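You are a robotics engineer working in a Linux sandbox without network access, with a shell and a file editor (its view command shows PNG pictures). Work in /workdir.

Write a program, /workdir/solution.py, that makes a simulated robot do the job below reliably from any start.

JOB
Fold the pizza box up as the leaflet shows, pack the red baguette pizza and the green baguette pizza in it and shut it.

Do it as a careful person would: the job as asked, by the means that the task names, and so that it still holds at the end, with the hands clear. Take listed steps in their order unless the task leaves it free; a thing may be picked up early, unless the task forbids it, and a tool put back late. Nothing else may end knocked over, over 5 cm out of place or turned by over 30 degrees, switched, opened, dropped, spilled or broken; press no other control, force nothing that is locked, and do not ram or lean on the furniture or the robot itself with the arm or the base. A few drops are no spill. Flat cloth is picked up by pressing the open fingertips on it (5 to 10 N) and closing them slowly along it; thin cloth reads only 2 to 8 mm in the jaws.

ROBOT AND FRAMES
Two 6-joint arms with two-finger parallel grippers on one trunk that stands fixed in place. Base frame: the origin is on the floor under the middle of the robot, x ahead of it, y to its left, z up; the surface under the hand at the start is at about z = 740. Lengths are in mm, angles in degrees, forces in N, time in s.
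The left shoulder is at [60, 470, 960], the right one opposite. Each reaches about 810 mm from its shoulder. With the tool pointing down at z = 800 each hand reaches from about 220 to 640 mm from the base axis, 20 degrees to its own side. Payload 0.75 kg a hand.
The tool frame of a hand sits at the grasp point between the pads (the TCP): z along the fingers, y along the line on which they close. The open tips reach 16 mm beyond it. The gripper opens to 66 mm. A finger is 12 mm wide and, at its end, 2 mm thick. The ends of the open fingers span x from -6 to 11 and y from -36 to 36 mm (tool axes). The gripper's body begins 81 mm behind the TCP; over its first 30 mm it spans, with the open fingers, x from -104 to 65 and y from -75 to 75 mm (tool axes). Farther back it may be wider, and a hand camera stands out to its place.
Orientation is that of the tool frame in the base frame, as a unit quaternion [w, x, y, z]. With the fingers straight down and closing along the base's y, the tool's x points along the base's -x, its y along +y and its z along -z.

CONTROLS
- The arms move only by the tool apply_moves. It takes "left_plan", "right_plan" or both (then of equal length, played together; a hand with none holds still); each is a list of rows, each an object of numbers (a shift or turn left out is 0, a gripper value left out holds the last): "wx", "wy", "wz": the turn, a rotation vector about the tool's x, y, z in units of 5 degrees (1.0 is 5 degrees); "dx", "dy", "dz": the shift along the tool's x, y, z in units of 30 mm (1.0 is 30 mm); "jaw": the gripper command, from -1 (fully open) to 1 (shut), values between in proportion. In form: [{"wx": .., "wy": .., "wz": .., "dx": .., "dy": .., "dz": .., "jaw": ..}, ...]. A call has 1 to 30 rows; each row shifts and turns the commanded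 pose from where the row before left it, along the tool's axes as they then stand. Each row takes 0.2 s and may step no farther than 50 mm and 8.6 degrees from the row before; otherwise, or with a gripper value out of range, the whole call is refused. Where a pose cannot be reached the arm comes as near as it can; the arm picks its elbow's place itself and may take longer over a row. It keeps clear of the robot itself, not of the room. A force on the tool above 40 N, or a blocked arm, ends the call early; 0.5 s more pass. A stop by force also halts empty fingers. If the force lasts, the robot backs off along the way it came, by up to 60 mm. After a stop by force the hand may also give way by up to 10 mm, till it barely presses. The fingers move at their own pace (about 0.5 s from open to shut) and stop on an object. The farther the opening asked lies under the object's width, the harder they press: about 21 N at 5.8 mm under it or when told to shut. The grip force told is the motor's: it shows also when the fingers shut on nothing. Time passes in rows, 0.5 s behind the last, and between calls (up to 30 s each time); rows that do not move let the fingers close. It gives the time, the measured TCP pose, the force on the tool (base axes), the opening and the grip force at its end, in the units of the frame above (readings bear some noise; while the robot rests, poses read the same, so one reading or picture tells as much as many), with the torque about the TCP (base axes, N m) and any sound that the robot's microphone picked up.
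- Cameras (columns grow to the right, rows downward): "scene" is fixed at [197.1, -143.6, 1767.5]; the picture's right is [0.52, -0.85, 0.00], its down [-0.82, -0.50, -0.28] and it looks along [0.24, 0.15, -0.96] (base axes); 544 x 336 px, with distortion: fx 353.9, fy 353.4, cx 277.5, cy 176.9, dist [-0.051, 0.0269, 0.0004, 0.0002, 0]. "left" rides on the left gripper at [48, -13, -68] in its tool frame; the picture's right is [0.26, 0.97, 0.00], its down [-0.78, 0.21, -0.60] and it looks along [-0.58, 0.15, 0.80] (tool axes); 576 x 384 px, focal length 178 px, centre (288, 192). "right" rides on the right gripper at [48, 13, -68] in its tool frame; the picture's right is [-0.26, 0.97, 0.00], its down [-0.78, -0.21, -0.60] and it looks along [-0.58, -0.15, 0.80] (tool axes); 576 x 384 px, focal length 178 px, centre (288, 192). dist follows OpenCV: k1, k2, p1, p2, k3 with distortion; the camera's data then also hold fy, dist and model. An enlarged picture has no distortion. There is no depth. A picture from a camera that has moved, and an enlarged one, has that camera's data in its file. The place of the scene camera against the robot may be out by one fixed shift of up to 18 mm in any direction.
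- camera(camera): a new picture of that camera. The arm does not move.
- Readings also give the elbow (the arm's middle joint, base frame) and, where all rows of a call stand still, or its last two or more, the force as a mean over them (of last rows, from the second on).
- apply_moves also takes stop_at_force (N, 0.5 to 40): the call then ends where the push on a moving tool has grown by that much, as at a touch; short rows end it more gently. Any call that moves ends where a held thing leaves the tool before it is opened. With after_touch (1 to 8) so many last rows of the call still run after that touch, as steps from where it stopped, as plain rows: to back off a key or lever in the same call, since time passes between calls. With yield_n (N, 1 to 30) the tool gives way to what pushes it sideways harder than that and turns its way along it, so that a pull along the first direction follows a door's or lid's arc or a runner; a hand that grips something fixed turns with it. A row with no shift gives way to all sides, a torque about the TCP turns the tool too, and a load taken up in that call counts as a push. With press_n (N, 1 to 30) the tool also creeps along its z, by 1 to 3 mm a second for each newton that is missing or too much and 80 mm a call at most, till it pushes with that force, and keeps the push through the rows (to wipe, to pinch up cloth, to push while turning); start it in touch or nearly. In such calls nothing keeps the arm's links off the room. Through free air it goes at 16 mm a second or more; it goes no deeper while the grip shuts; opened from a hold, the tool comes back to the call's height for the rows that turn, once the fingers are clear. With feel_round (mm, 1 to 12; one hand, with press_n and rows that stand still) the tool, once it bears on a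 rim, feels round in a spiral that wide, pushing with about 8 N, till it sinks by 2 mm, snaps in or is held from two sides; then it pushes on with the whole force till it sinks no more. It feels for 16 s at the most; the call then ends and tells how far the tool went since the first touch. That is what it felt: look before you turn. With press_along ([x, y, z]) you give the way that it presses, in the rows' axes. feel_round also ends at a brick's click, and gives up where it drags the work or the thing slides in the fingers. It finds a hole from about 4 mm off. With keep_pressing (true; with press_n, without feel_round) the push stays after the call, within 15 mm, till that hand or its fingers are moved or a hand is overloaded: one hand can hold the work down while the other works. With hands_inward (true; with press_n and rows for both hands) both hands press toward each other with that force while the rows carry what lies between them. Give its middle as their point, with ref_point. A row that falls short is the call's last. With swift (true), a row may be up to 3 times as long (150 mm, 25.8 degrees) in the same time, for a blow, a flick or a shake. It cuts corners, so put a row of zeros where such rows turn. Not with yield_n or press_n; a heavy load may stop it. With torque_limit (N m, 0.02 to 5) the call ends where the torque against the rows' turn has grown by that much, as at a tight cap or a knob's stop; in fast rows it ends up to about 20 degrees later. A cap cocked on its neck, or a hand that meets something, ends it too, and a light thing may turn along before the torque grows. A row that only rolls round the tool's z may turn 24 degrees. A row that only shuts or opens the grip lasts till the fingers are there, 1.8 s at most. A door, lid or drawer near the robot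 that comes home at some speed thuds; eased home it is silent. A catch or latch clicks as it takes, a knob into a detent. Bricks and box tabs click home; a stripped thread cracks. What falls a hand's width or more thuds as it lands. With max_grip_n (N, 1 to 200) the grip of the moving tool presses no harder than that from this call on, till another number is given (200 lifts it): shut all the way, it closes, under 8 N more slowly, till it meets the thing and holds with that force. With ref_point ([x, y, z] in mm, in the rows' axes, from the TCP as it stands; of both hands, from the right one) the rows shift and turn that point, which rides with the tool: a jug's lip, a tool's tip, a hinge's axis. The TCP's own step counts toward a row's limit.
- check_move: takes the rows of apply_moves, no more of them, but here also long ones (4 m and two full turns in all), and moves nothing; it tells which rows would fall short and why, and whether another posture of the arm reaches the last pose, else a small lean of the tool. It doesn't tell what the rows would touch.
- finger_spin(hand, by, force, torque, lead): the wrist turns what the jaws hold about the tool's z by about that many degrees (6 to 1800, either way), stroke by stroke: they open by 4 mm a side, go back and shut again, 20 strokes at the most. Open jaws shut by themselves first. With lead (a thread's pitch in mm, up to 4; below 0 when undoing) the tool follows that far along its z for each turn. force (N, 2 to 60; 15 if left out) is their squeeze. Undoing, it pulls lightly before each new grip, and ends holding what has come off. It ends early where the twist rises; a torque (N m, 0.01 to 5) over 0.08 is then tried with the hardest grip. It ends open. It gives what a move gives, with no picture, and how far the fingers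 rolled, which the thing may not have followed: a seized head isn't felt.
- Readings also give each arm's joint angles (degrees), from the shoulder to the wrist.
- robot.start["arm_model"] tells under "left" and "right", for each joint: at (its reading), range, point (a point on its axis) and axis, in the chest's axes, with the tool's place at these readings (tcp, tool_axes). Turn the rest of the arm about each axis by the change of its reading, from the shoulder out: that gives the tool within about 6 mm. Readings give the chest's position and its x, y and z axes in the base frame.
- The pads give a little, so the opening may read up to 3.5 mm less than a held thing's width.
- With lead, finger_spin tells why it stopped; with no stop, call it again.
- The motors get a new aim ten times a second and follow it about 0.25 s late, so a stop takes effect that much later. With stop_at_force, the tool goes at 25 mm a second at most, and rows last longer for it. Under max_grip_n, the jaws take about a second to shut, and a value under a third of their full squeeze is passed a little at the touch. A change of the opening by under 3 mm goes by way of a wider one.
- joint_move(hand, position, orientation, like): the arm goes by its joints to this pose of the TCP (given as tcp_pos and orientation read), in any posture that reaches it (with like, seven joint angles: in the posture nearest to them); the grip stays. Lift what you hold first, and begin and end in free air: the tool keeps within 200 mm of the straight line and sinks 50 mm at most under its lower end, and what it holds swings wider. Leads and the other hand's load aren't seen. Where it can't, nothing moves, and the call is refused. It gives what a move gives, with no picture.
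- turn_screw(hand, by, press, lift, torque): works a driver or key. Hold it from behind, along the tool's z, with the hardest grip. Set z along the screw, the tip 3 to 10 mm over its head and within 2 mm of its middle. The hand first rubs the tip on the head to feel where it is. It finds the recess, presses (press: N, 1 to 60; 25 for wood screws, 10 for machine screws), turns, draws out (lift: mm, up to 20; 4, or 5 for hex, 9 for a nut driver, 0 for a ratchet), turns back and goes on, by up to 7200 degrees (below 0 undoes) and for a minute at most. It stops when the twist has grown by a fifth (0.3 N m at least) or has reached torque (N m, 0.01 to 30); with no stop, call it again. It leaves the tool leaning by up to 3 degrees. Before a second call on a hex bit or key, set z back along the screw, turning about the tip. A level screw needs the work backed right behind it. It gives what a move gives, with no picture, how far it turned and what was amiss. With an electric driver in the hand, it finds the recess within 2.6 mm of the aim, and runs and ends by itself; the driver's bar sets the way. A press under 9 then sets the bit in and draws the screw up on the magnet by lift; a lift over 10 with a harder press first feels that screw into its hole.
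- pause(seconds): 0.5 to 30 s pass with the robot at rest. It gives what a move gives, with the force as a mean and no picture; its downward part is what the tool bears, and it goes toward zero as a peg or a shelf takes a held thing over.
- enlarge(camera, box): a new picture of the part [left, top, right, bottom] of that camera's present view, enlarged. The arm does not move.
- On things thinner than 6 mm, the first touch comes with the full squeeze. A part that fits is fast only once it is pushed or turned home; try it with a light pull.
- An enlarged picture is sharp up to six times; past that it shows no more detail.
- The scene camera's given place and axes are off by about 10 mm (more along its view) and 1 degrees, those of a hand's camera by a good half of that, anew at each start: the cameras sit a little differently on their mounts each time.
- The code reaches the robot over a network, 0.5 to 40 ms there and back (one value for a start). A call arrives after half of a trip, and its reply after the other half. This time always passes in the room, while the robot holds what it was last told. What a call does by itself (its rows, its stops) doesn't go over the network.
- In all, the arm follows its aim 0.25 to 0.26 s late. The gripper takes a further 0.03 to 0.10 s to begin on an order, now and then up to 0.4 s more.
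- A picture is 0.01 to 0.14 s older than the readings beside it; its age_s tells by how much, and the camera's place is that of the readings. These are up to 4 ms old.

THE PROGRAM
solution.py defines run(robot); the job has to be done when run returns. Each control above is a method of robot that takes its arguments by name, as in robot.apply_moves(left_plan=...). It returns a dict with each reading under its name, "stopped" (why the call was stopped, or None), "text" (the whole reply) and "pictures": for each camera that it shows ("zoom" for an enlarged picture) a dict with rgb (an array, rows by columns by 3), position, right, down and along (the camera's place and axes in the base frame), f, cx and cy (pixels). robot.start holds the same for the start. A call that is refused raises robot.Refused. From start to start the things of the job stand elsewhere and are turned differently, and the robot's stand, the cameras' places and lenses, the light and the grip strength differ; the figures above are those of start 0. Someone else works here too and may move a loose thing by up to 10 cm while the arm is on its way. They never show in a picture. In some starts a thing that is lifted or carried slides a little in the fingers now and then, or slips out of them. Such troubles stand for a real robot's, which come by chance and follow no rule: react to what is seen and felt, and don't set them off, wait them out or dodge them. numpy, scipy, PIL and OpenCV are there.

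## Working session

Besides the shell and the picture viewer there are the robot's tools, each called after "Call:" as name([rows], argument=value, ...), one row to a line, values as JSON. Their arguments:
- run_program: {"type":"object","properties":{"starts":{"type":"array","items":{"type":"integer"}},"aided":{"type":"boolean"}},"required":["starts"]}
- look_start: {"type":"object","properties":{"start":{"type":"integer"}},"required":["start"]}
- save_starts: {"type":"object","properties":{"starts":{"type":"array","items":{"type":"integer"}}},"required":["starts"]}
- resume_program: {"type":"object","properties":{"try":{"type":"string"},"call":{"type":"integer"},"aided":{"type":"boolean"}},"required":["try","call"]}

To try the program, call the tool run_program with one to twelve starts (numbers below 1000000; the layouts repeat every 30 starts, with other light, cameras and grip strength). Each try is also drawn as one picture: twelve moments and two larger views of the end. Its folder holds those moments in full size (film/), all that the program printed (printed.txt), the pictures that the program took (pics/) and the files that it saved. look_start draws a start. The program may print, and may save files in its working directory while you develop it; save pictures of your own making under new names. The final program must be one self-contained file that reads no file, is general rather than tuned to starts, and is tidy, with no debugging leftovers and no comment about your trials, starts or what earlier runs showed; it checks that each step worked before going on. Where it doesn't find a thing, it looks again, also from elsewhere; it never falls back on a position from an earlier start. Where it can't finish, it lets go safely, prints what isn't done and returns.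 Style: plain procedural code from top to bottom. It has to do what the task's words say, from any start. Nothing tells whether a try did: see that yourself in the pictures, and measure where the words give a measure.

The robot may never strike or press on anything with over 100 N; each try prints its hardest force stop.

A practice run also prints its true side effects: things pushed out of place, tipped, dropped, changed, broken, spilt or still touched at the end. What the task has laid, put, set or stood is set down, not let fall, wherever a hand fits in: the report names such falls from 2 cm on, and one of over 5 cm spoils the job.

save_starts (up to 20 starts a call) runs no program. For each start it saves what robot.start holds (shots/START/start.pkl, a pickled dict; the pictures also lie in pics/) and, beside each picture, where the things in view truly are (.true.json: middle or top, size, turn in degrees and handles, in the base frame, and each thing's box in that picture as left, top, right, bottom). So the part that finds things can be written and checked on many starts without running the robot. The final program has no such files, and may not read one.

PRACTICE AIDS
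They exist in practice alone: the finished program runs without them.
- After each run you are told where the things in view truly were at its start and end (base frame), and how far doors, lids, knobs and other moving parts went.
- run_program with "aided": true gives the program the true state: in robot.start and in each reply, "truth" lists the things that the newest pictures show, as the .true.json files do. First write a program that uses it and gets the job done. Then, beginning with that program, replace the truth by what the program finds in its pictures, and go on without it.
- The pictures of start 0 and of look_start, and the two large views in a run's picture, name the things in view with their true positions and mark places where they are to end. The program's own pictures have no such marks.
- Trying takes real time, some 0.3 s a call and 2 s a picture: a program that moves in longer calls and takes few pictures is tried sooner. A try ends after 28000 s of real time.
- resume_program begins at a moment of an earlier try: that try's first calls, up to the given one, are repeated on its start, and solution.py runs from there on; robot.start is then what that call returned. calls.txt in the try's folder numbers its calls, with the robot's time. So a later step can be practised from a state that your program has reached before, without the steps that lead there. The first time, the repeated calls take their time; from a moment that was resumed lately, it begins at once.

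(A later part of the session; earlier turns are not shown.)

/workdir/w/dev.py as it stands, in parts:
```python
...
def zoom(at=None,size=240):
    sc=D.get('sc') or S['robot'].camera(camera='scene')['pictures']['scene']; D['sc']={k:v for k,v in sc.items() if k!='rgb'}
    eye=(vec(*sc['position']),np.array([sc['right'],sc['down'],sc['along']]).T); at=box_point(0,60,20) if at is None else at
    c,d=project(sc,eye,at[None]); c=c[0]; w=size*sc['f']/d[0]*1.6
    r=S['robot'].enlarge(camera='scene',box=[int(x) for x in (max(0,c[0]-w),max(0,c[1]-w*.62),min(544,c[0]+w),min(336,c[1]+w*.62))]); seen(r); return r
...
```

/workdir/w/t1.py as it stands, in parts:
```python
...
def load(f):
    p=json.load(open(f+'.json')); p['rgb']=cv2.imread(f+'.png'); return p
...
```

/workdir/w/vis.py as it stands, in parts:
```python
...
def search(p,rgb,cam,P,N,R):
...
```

View /workdir/w/t1.png

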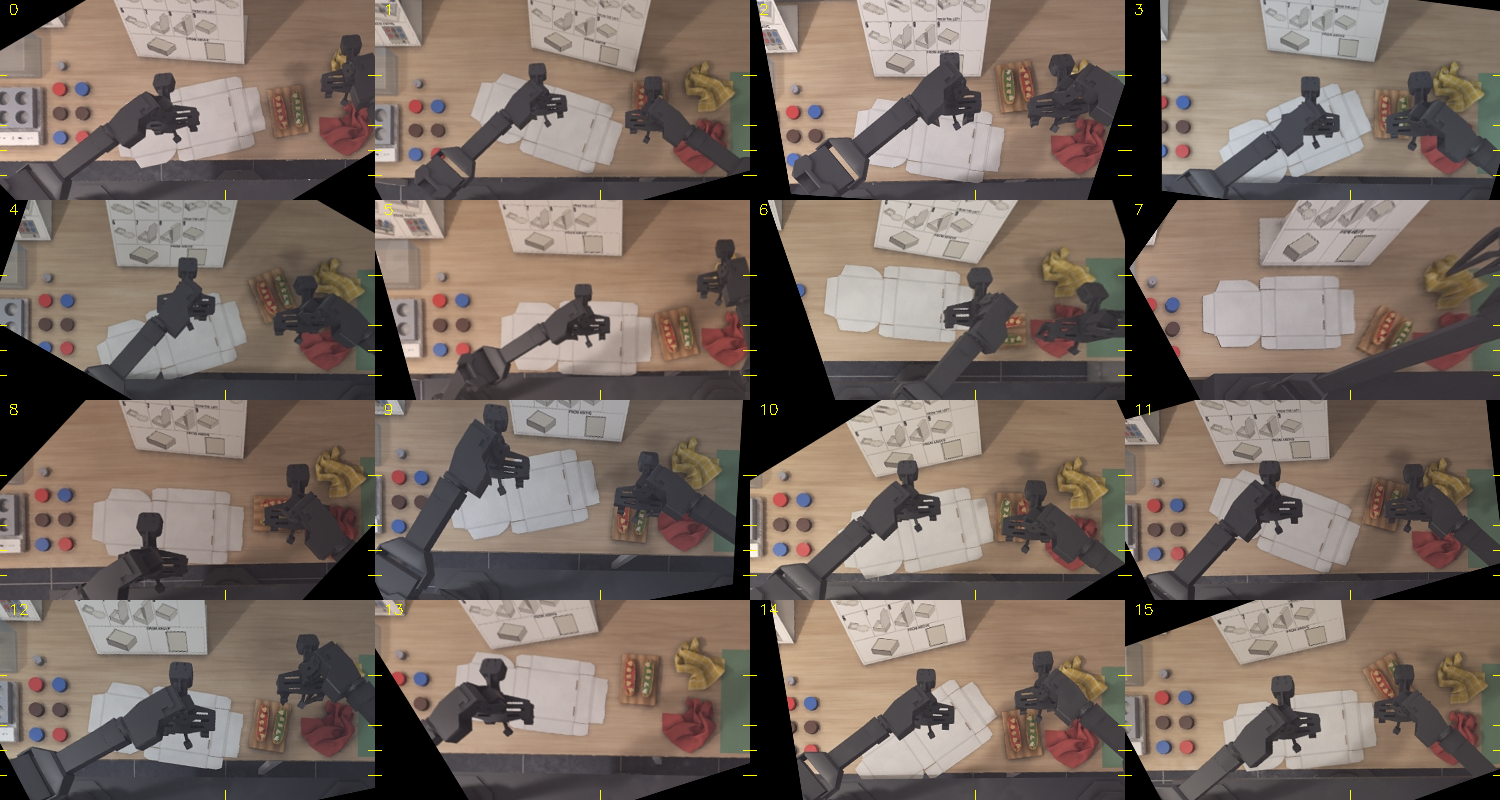

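View /workdir/w/t2.png

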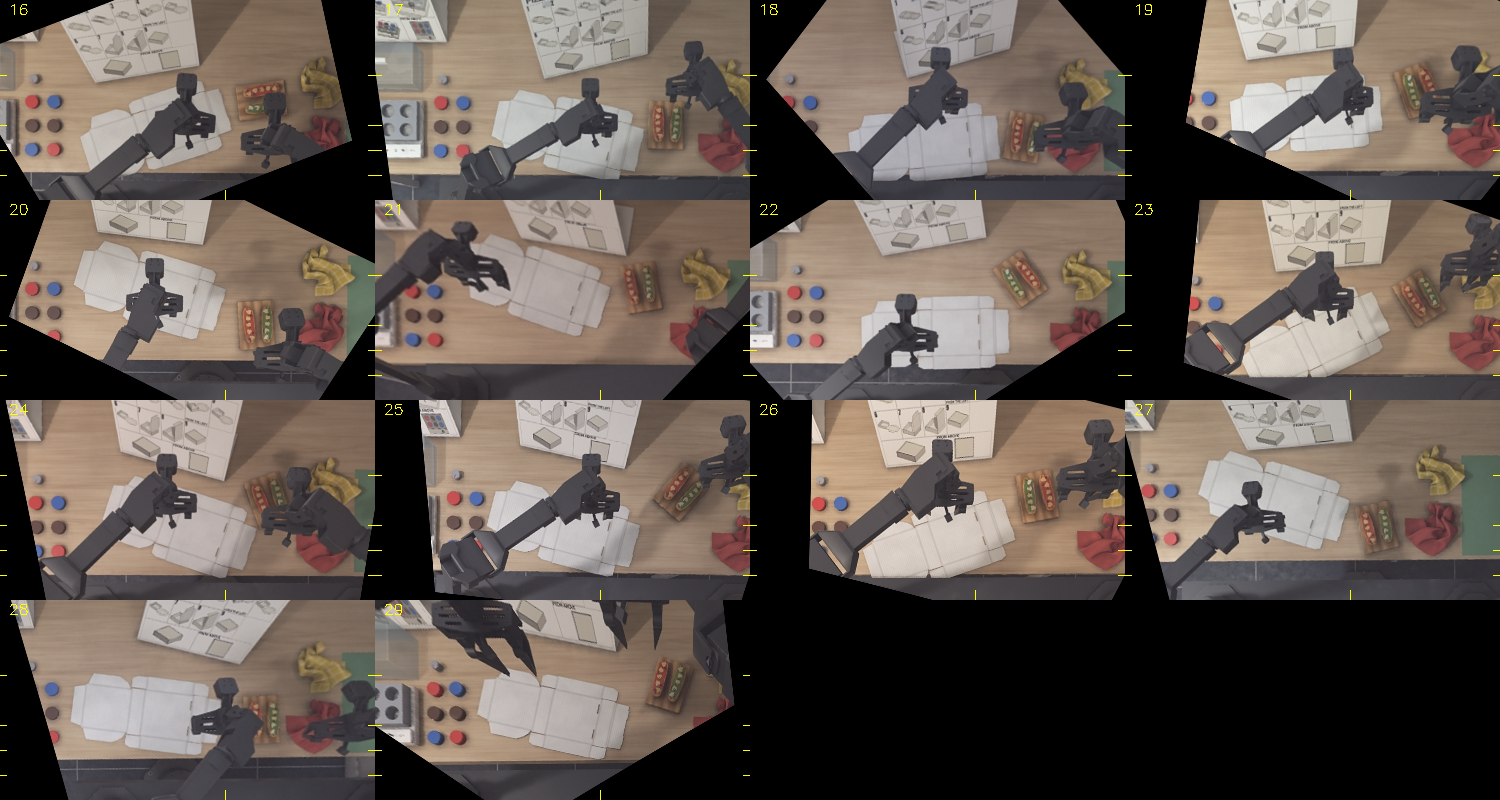

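```bash
cd /workdir; ls runs/063_start22/pics runs/075_start22/pics runs/081_start22/pics | head -90; cat w/tile.py; cat runs/081_start22/pics/*zoom*.json | head -c 1200
```

```text
runs/063_start22/pics:
147_zoom.json
147_zoom.png
160_zoom.json
160_zoom.png
184_zoom.json
184_zoom.png
209_zoom.json
209_zoom.png
233_zoom.json
233_zoom.png
257_zoom.json
257_zoom.png
272_zoom.json
272_zoom.png
287_zoom.json
287_zoom.png
299_zoom.json
299_zoom.png
320_zoom.json
320_zoom.png
337_zoom.json
337_zoom.png
352_zoom.json
352_zoom.png
367_zoom.json
367_zoom.png
384_zoom.json
384_zoom.png

runs/075_start22/pics:
454_zoom.json
454_zoom.png
471_zoom.json
471_zoom.png
486_zoom.json
486_zoom.png
503_zoom.json
503_zoom.png
519_zoom.json
519_zoom.png
535_zoom.json
535_zoom.png
551_zoom.json
551_zoom.png
568_zoom.json
568_zoom.png
585_zoom.json
585_zoom.png
601_zoom.json
601_zoom.png
621_zoom.json
621_zoom.png

runs/081_start22/pics:
659_zoom.json
659_zoom.png
674_zoom.json
674_zoom.png
689_zoom.json
689_zoom.png
722_zoom.json
722_zoom.png
import sys,cv2,numpy as np
# tile.py out ncol scale files...
out,nc,sc=sys.argv[1],int(sys.argv[2]),float(sys.argv[3])
ims=[cv2.imread(f) for f in sys.argv[4:]]
h=max(i.shape[0] for i in ims); w=max(i.shape[1] for i in ims)
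o=[]
for f,i in zip(sys.argv[4:],ims):
    c=np.zeros((h,w,3),np.uint8); c[:i.shape[0],:i.shape[1]]=i
    c=cv2.resize(c,None,fx=sc,fy=sc,interpolation=cv2.INTER_CUBIC if sc>1 else cv2.INTER_AREA)
    cv2.putText(c,f.split('/')[-1][:-4],(3,12),0,0.4,(0,255,255),1); o.append(c)
while len(o)%nc: o.append(np.zeros_like(o[0]))
cv2.imwrite(out,np.vstack([np.hstack(o[i:i+nc]) for i in range(0,len(o),nc)]))
{"position": [238.3, -89.7, 1950.9], "right": [0.5368, -0.8437, 0.0], "down": [-0.813, -0.5173, -0.2671], "along": [0.2254, 0.1434, -0.9637], "f": 841.0, "cx": 339.8, "cy": 128.9, "age_s": 0.033}{"position": [238.3, -89.7, 1950.9], "right": [0.5368, -0.8437, 0.0], "down": [-0.813, -0.5173, -0.2671], "along": [0.2254, 0.1434, -0.9637], "f": 841.0, "cx": 339.8, "cy": 128.9, "age_s": 0.03}{"position": [238.3, -89.7, 1950.9], "right": [0.5368, -0.8437, 0.0], "down": [-0.813, -0.5173, -0.2671], "along": [0.2254, 0.1434, -0.9637], "f": 841.0, "cx": 340.7, "cy": 128.9, "age_s": 0.028}{"position": [238.3, -89.7, 1950.9], "right": [0.5368, -0.8437, 0.0], "down": [-0.813, -0.5173, -0.2671], "along": [0.2254, 0.1434, -0.9637], "f": 846.1, "cx": 341.2, "cy": 129.7, "age_s": 0.021}
```

```bash
cd /workdir; python3 w/tile.py w/t.png 2 1.5 runs/063_start22/pics/160_zoom.png runs/063_start22/pics/257_zoom.png runs/075_start22/pics/486_zoom.png runs/075_start22/pics/621_zoom.png runs/081_start22/pics/689_zoom.png runs/082_start22/pics/*zoom.png
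```

```text
(no output)
```

View /workdir/w/t.png

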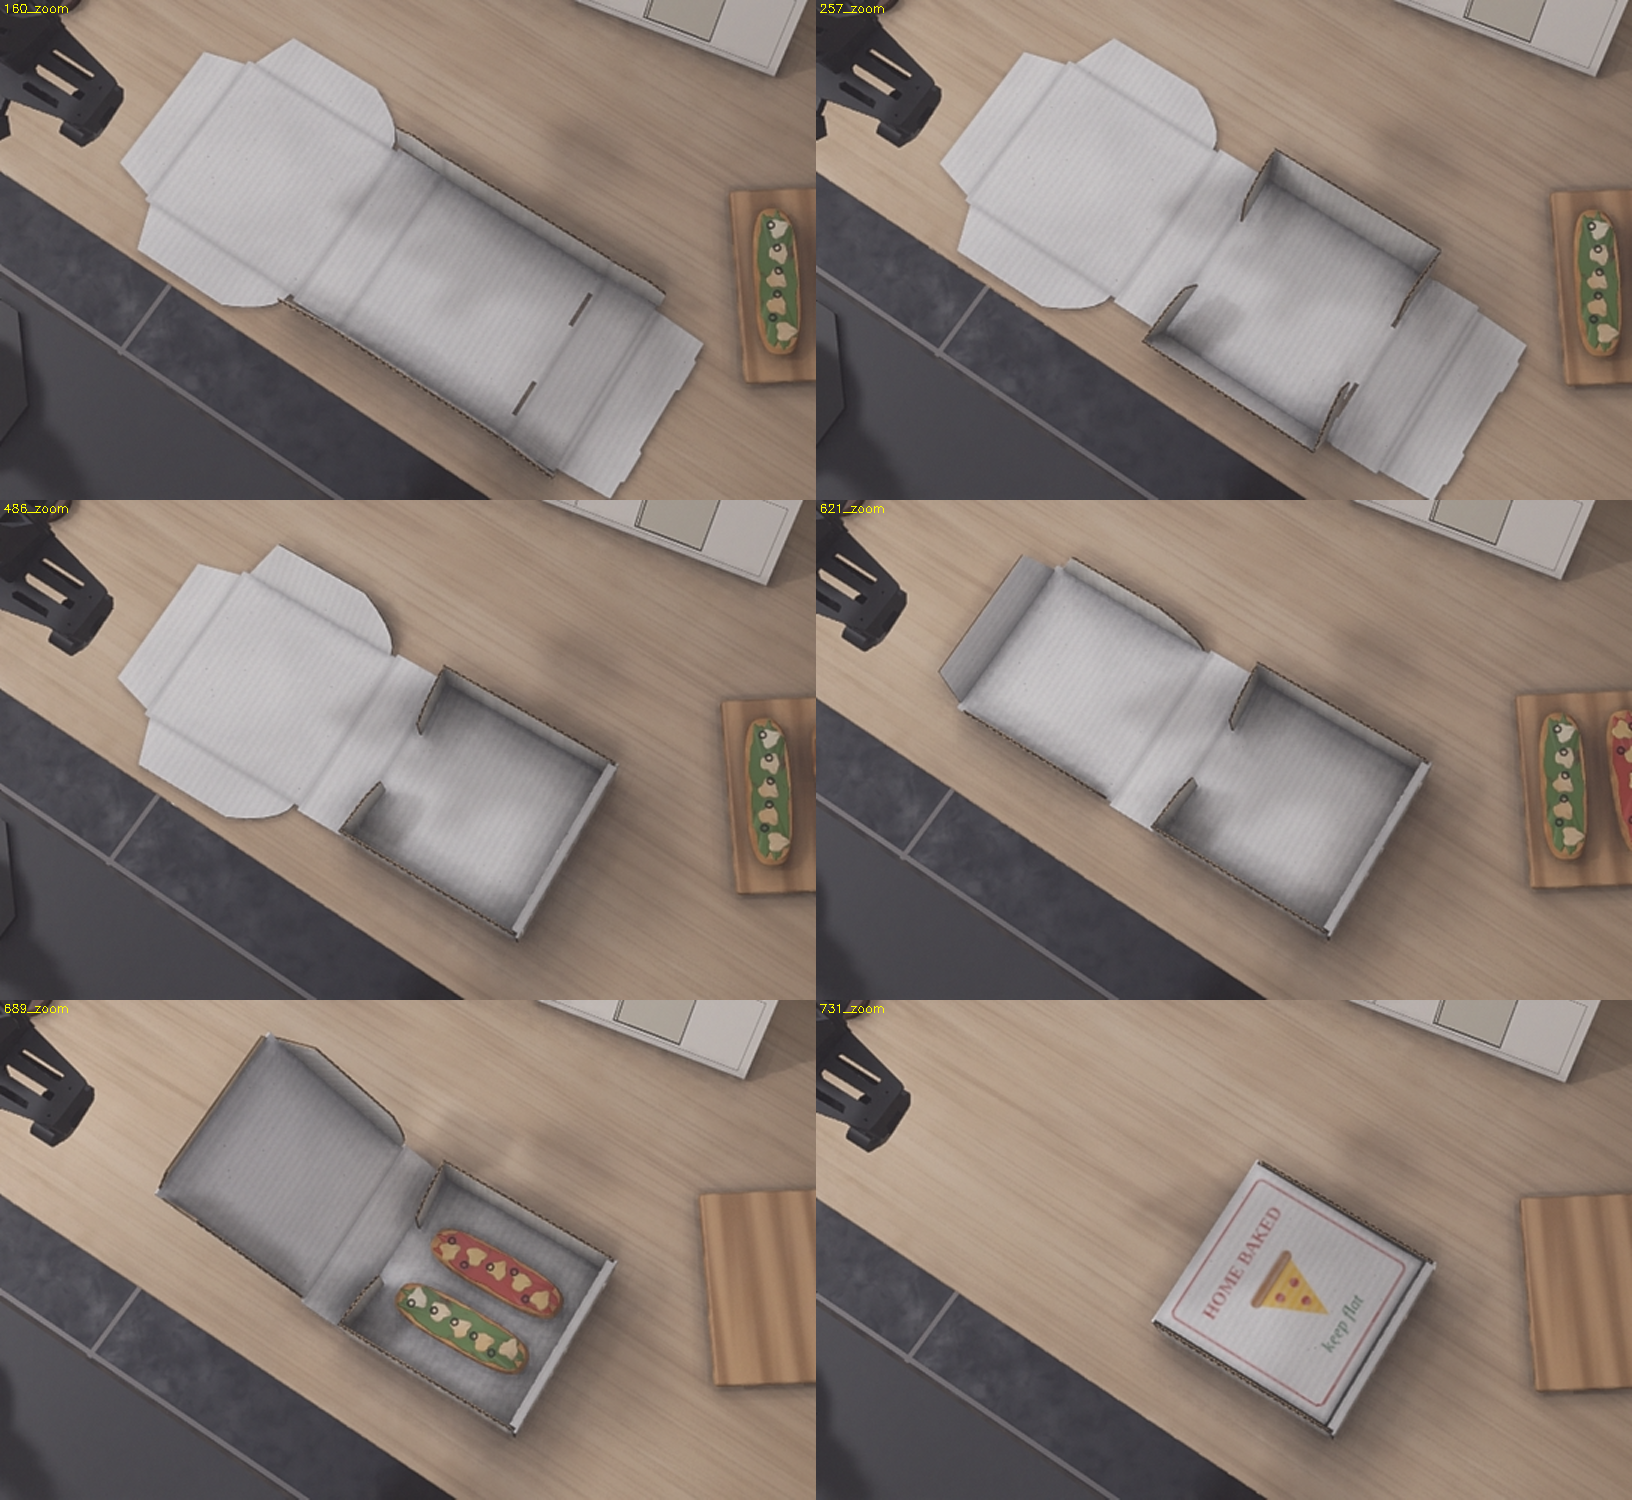

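```bash
cd /workdir; cat > w/data22.py <<'E'
import glob,re,json,pickle,cv2,numpy as np
SH=dict(zip('ns fs nfe ffe nbe fbe F T I B lid nw fw flap'.split(),['near side','far side','near front ear','far front ear','near back ear','far back ear','front wall','wall top','inner wall','back wall','lid','near wing','far wing','flap']))
out=[]
for r in sorted(glob.glob('runs/0[5-8]*_start22')):
    looks=[l for l in open(r+'/printed.txt') if 'LOOK' in l]; pics=sorted(glob.glob(r+'/pics/*zoom.png'))
    if len(pics)-len(looks) not in (0,1): continue
    for l,p in zip(looks,pics):
        m=re.search(r'\[(\d+), (-?\d+), \d+\] (-?[\d.]+)',l); fold=dict.fromkeys(SH.values(),0.)
        for k,v in re.findall(r'(\w+)=(-?\d+)',l): fold[SH[k]]=float(v)
        c=json.load(open(p[:-3]+'json')); c['rgb']=cv2.imread(p)[...,::-1].copy()
        out.append(dict(name=p,pic=c,box=np.array([float(x) for x in m.groups()]),fold=fold,line=l.strip()))
pickle.dump(out,open('w/data22.pkl','wb')); print(len(out))
for o in out[::6]: print(o['name'],o['line'][:150])
E
python3 w/data22.py; grep -o "([^)]*):\[[^,]*,[^,]*,[^,]*," w/cache.txt
```

```text
80
runs/053_start22/pics/005_zoom.png LOOK start 5 [382, 96, 741] 2.0
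runs/054_start22/pics/067_zoom.png LOOK bend far 52 [372, 107, 742] 3.0
runs/057_start22/pics/026_zoom.png LOOK lift 21 [372, 95, 741] 3.0
runs/059_start22/pics/045_zoom.png LOOK lift 36 [368, 92, 741] 2.0 fs=32
runs/062_start22/pics/152_zoom.png LOOK  120 [482, 120, 741] 3.0 ns=46 fs=84 ffe=-3? fbe=-4
runs/063_start22/pics/257_zoom.png LOOK  216 [402, 103, 741] 0.0 ns=70 fs=70 nfe=98 ffe=92 nbe=96 fbe=97
runs/063_start22/pics/352_zoom.png LOOK  304 [381, 127, 741] 2.0 ns=85 fs=85 nfe=98 ffe=91 nbe=95 fbe=96 I=27
runs/066_start22/pics/321_zoom.png LOOK  274 [390, 112, 742] 0.0 ns=85 fs=85 nfe=97 ffe=92 nbe=96 fbe=96 I=5
runs/068_start22/pics/321_zoom.png LOOK  274 [390, 110, 742] 0.0 ns=85 fs=85 nfe=98 ffe=92 nbe=96 fbe=96 I=3
runs/068_start22/pics/451_zoom.png LOOK  397 [398, 107, 741] 0.0 ns=85 fs=85 nfe=88 ffe=89 nbe=95 fbe=96 F=52 T=33 I=72
runs/075_start22/pics/454_zoom.png LOOK  393 [421, 101, 741] 0.0 ns=90 fs=89 nfe=90? ffe=90 nbe=96 fbe=96 F=90 T=90 I=89
runs/075_start22/pics/551_zoom.png LOOK  486 [420, 94, 742] 2.0 ns=90 fs=89 nfe=90? ffe=90? nbe=95 fbe=96 F=90? T=90? I=90 nw=33 fw=84
runs/077_start22/pics/705_zoom.png LOOK  634 [423, -5, 741] -2.0 ns=89 fs=89 nfe=90? ffe=90? nbe=83 fbe=95 F=90 T=89 I=90 B=23 lid=-2 nw=86 fw=83 flap=62
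runs/081_start22/pics/689_zoom.png LOOK  617 [422, 80, 741] 2.0 ns=89 fs=89 nfe=90? ffe=90? nbe=95 fbe=95 F=90 T=90 I=90 B=38 lid=7 nw=86 fw=83 flap=62
(277.9, 81.2, 1052.7):[378.644, 114.392, -8.909,
(313.6, 164.1, 1073.9):[379.42, 92.844, 1.066,
(332.5, 120.2, 987.7):[369.43, 79.838, 24.871,
```

```bash
cd /workdir; ls w; wc -l w/core.py w/model.py w/steps.py w/dev.py
```

```text
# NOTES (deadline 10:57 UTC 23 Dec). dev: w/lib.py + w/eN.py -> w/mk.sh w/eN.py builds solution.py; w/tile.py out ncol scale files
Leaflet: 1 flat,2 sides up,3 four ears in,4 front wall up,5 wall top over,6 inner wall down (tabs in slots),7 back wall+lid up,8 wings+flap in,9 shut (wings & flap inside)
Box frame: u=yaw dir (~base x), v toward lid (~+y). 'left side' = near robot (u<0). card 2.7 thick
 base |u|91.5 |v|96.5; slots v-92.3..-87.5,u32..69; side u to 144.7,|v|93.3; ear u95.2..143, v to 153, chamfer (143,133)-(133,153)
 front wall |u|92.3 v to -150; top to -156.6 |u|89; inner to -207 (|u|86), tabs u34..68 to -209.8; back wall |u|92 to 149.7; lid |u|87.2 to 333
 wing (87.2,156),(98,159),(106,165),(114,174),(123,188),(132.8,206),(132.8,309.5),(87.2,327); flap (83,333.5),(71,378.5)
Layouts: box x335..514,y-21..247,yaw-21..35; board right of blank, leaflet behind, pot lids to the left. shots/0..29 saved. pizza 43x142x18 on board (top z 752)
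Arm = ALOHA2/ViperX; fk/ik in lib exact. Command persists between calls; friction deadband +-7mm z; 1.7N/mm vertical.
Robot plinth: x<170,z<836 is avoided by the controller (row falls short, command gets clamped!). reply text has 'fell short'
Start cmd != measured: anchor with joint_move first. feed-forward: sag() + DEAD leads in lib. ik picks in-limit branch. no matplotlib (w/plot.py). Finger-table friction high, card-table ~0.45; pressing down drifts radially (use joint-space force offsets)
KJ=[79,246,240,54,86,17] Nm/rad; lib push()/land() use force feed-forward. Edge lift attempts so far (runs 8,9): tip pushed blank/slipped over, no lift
w/dry.py START = kinematic dry run of solution.py (catches reach errors). Friction lift on the edge is unreliable (run 18: only 1 of 7; tip climbs as lateral force grows)
Run 19: friction lift WORKS 12/12 with inner face of open finger, tilt 8-22deg (ramp), N=12, land with Fz=-5, IF the tip's LOW corner leads (y-tilt 0, or y-tilt with yaw 15 so low corner touches first). Slip = tip jumps inward (detect by reading). Lift force ~4N at 9deg.
bun.py
cache.txt
core.py
data22.pkl
data22.py
dev.py
dev_old.py
dry.py
e1.py
e10.py
e11.py
e12.py
e13.py
e14.py
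e15.py
e16.py
e17.py
e18.py
e19.py
e2.py
e20.py
e21.py
e22.py
e23.py
e24.py
e25.py
e3.py
e4.py
e5.py
e6.py
e7.py
e8.py
e9.py
feas.py
geo.py
lay.py
lg.py
lg2.py
lg3.py
lib.py
m0.png
m1.png
m2.png
mk.sh
mk2.sh
model.py
mont.py
off.py
ov.py
plot.py
prim.py
rect0.png
steps.py
steps_Idom.py.txt
t.png
t1.png
t1.py
t2.png
t2.py
t3.py
t4.py
t5.py
t6.py
t7.py
tile.py
top.py
vis.py
  555 w/core.py
  202 w/model.py
  612 w/steps.py
  104 w/dev.py
 1473 total
```

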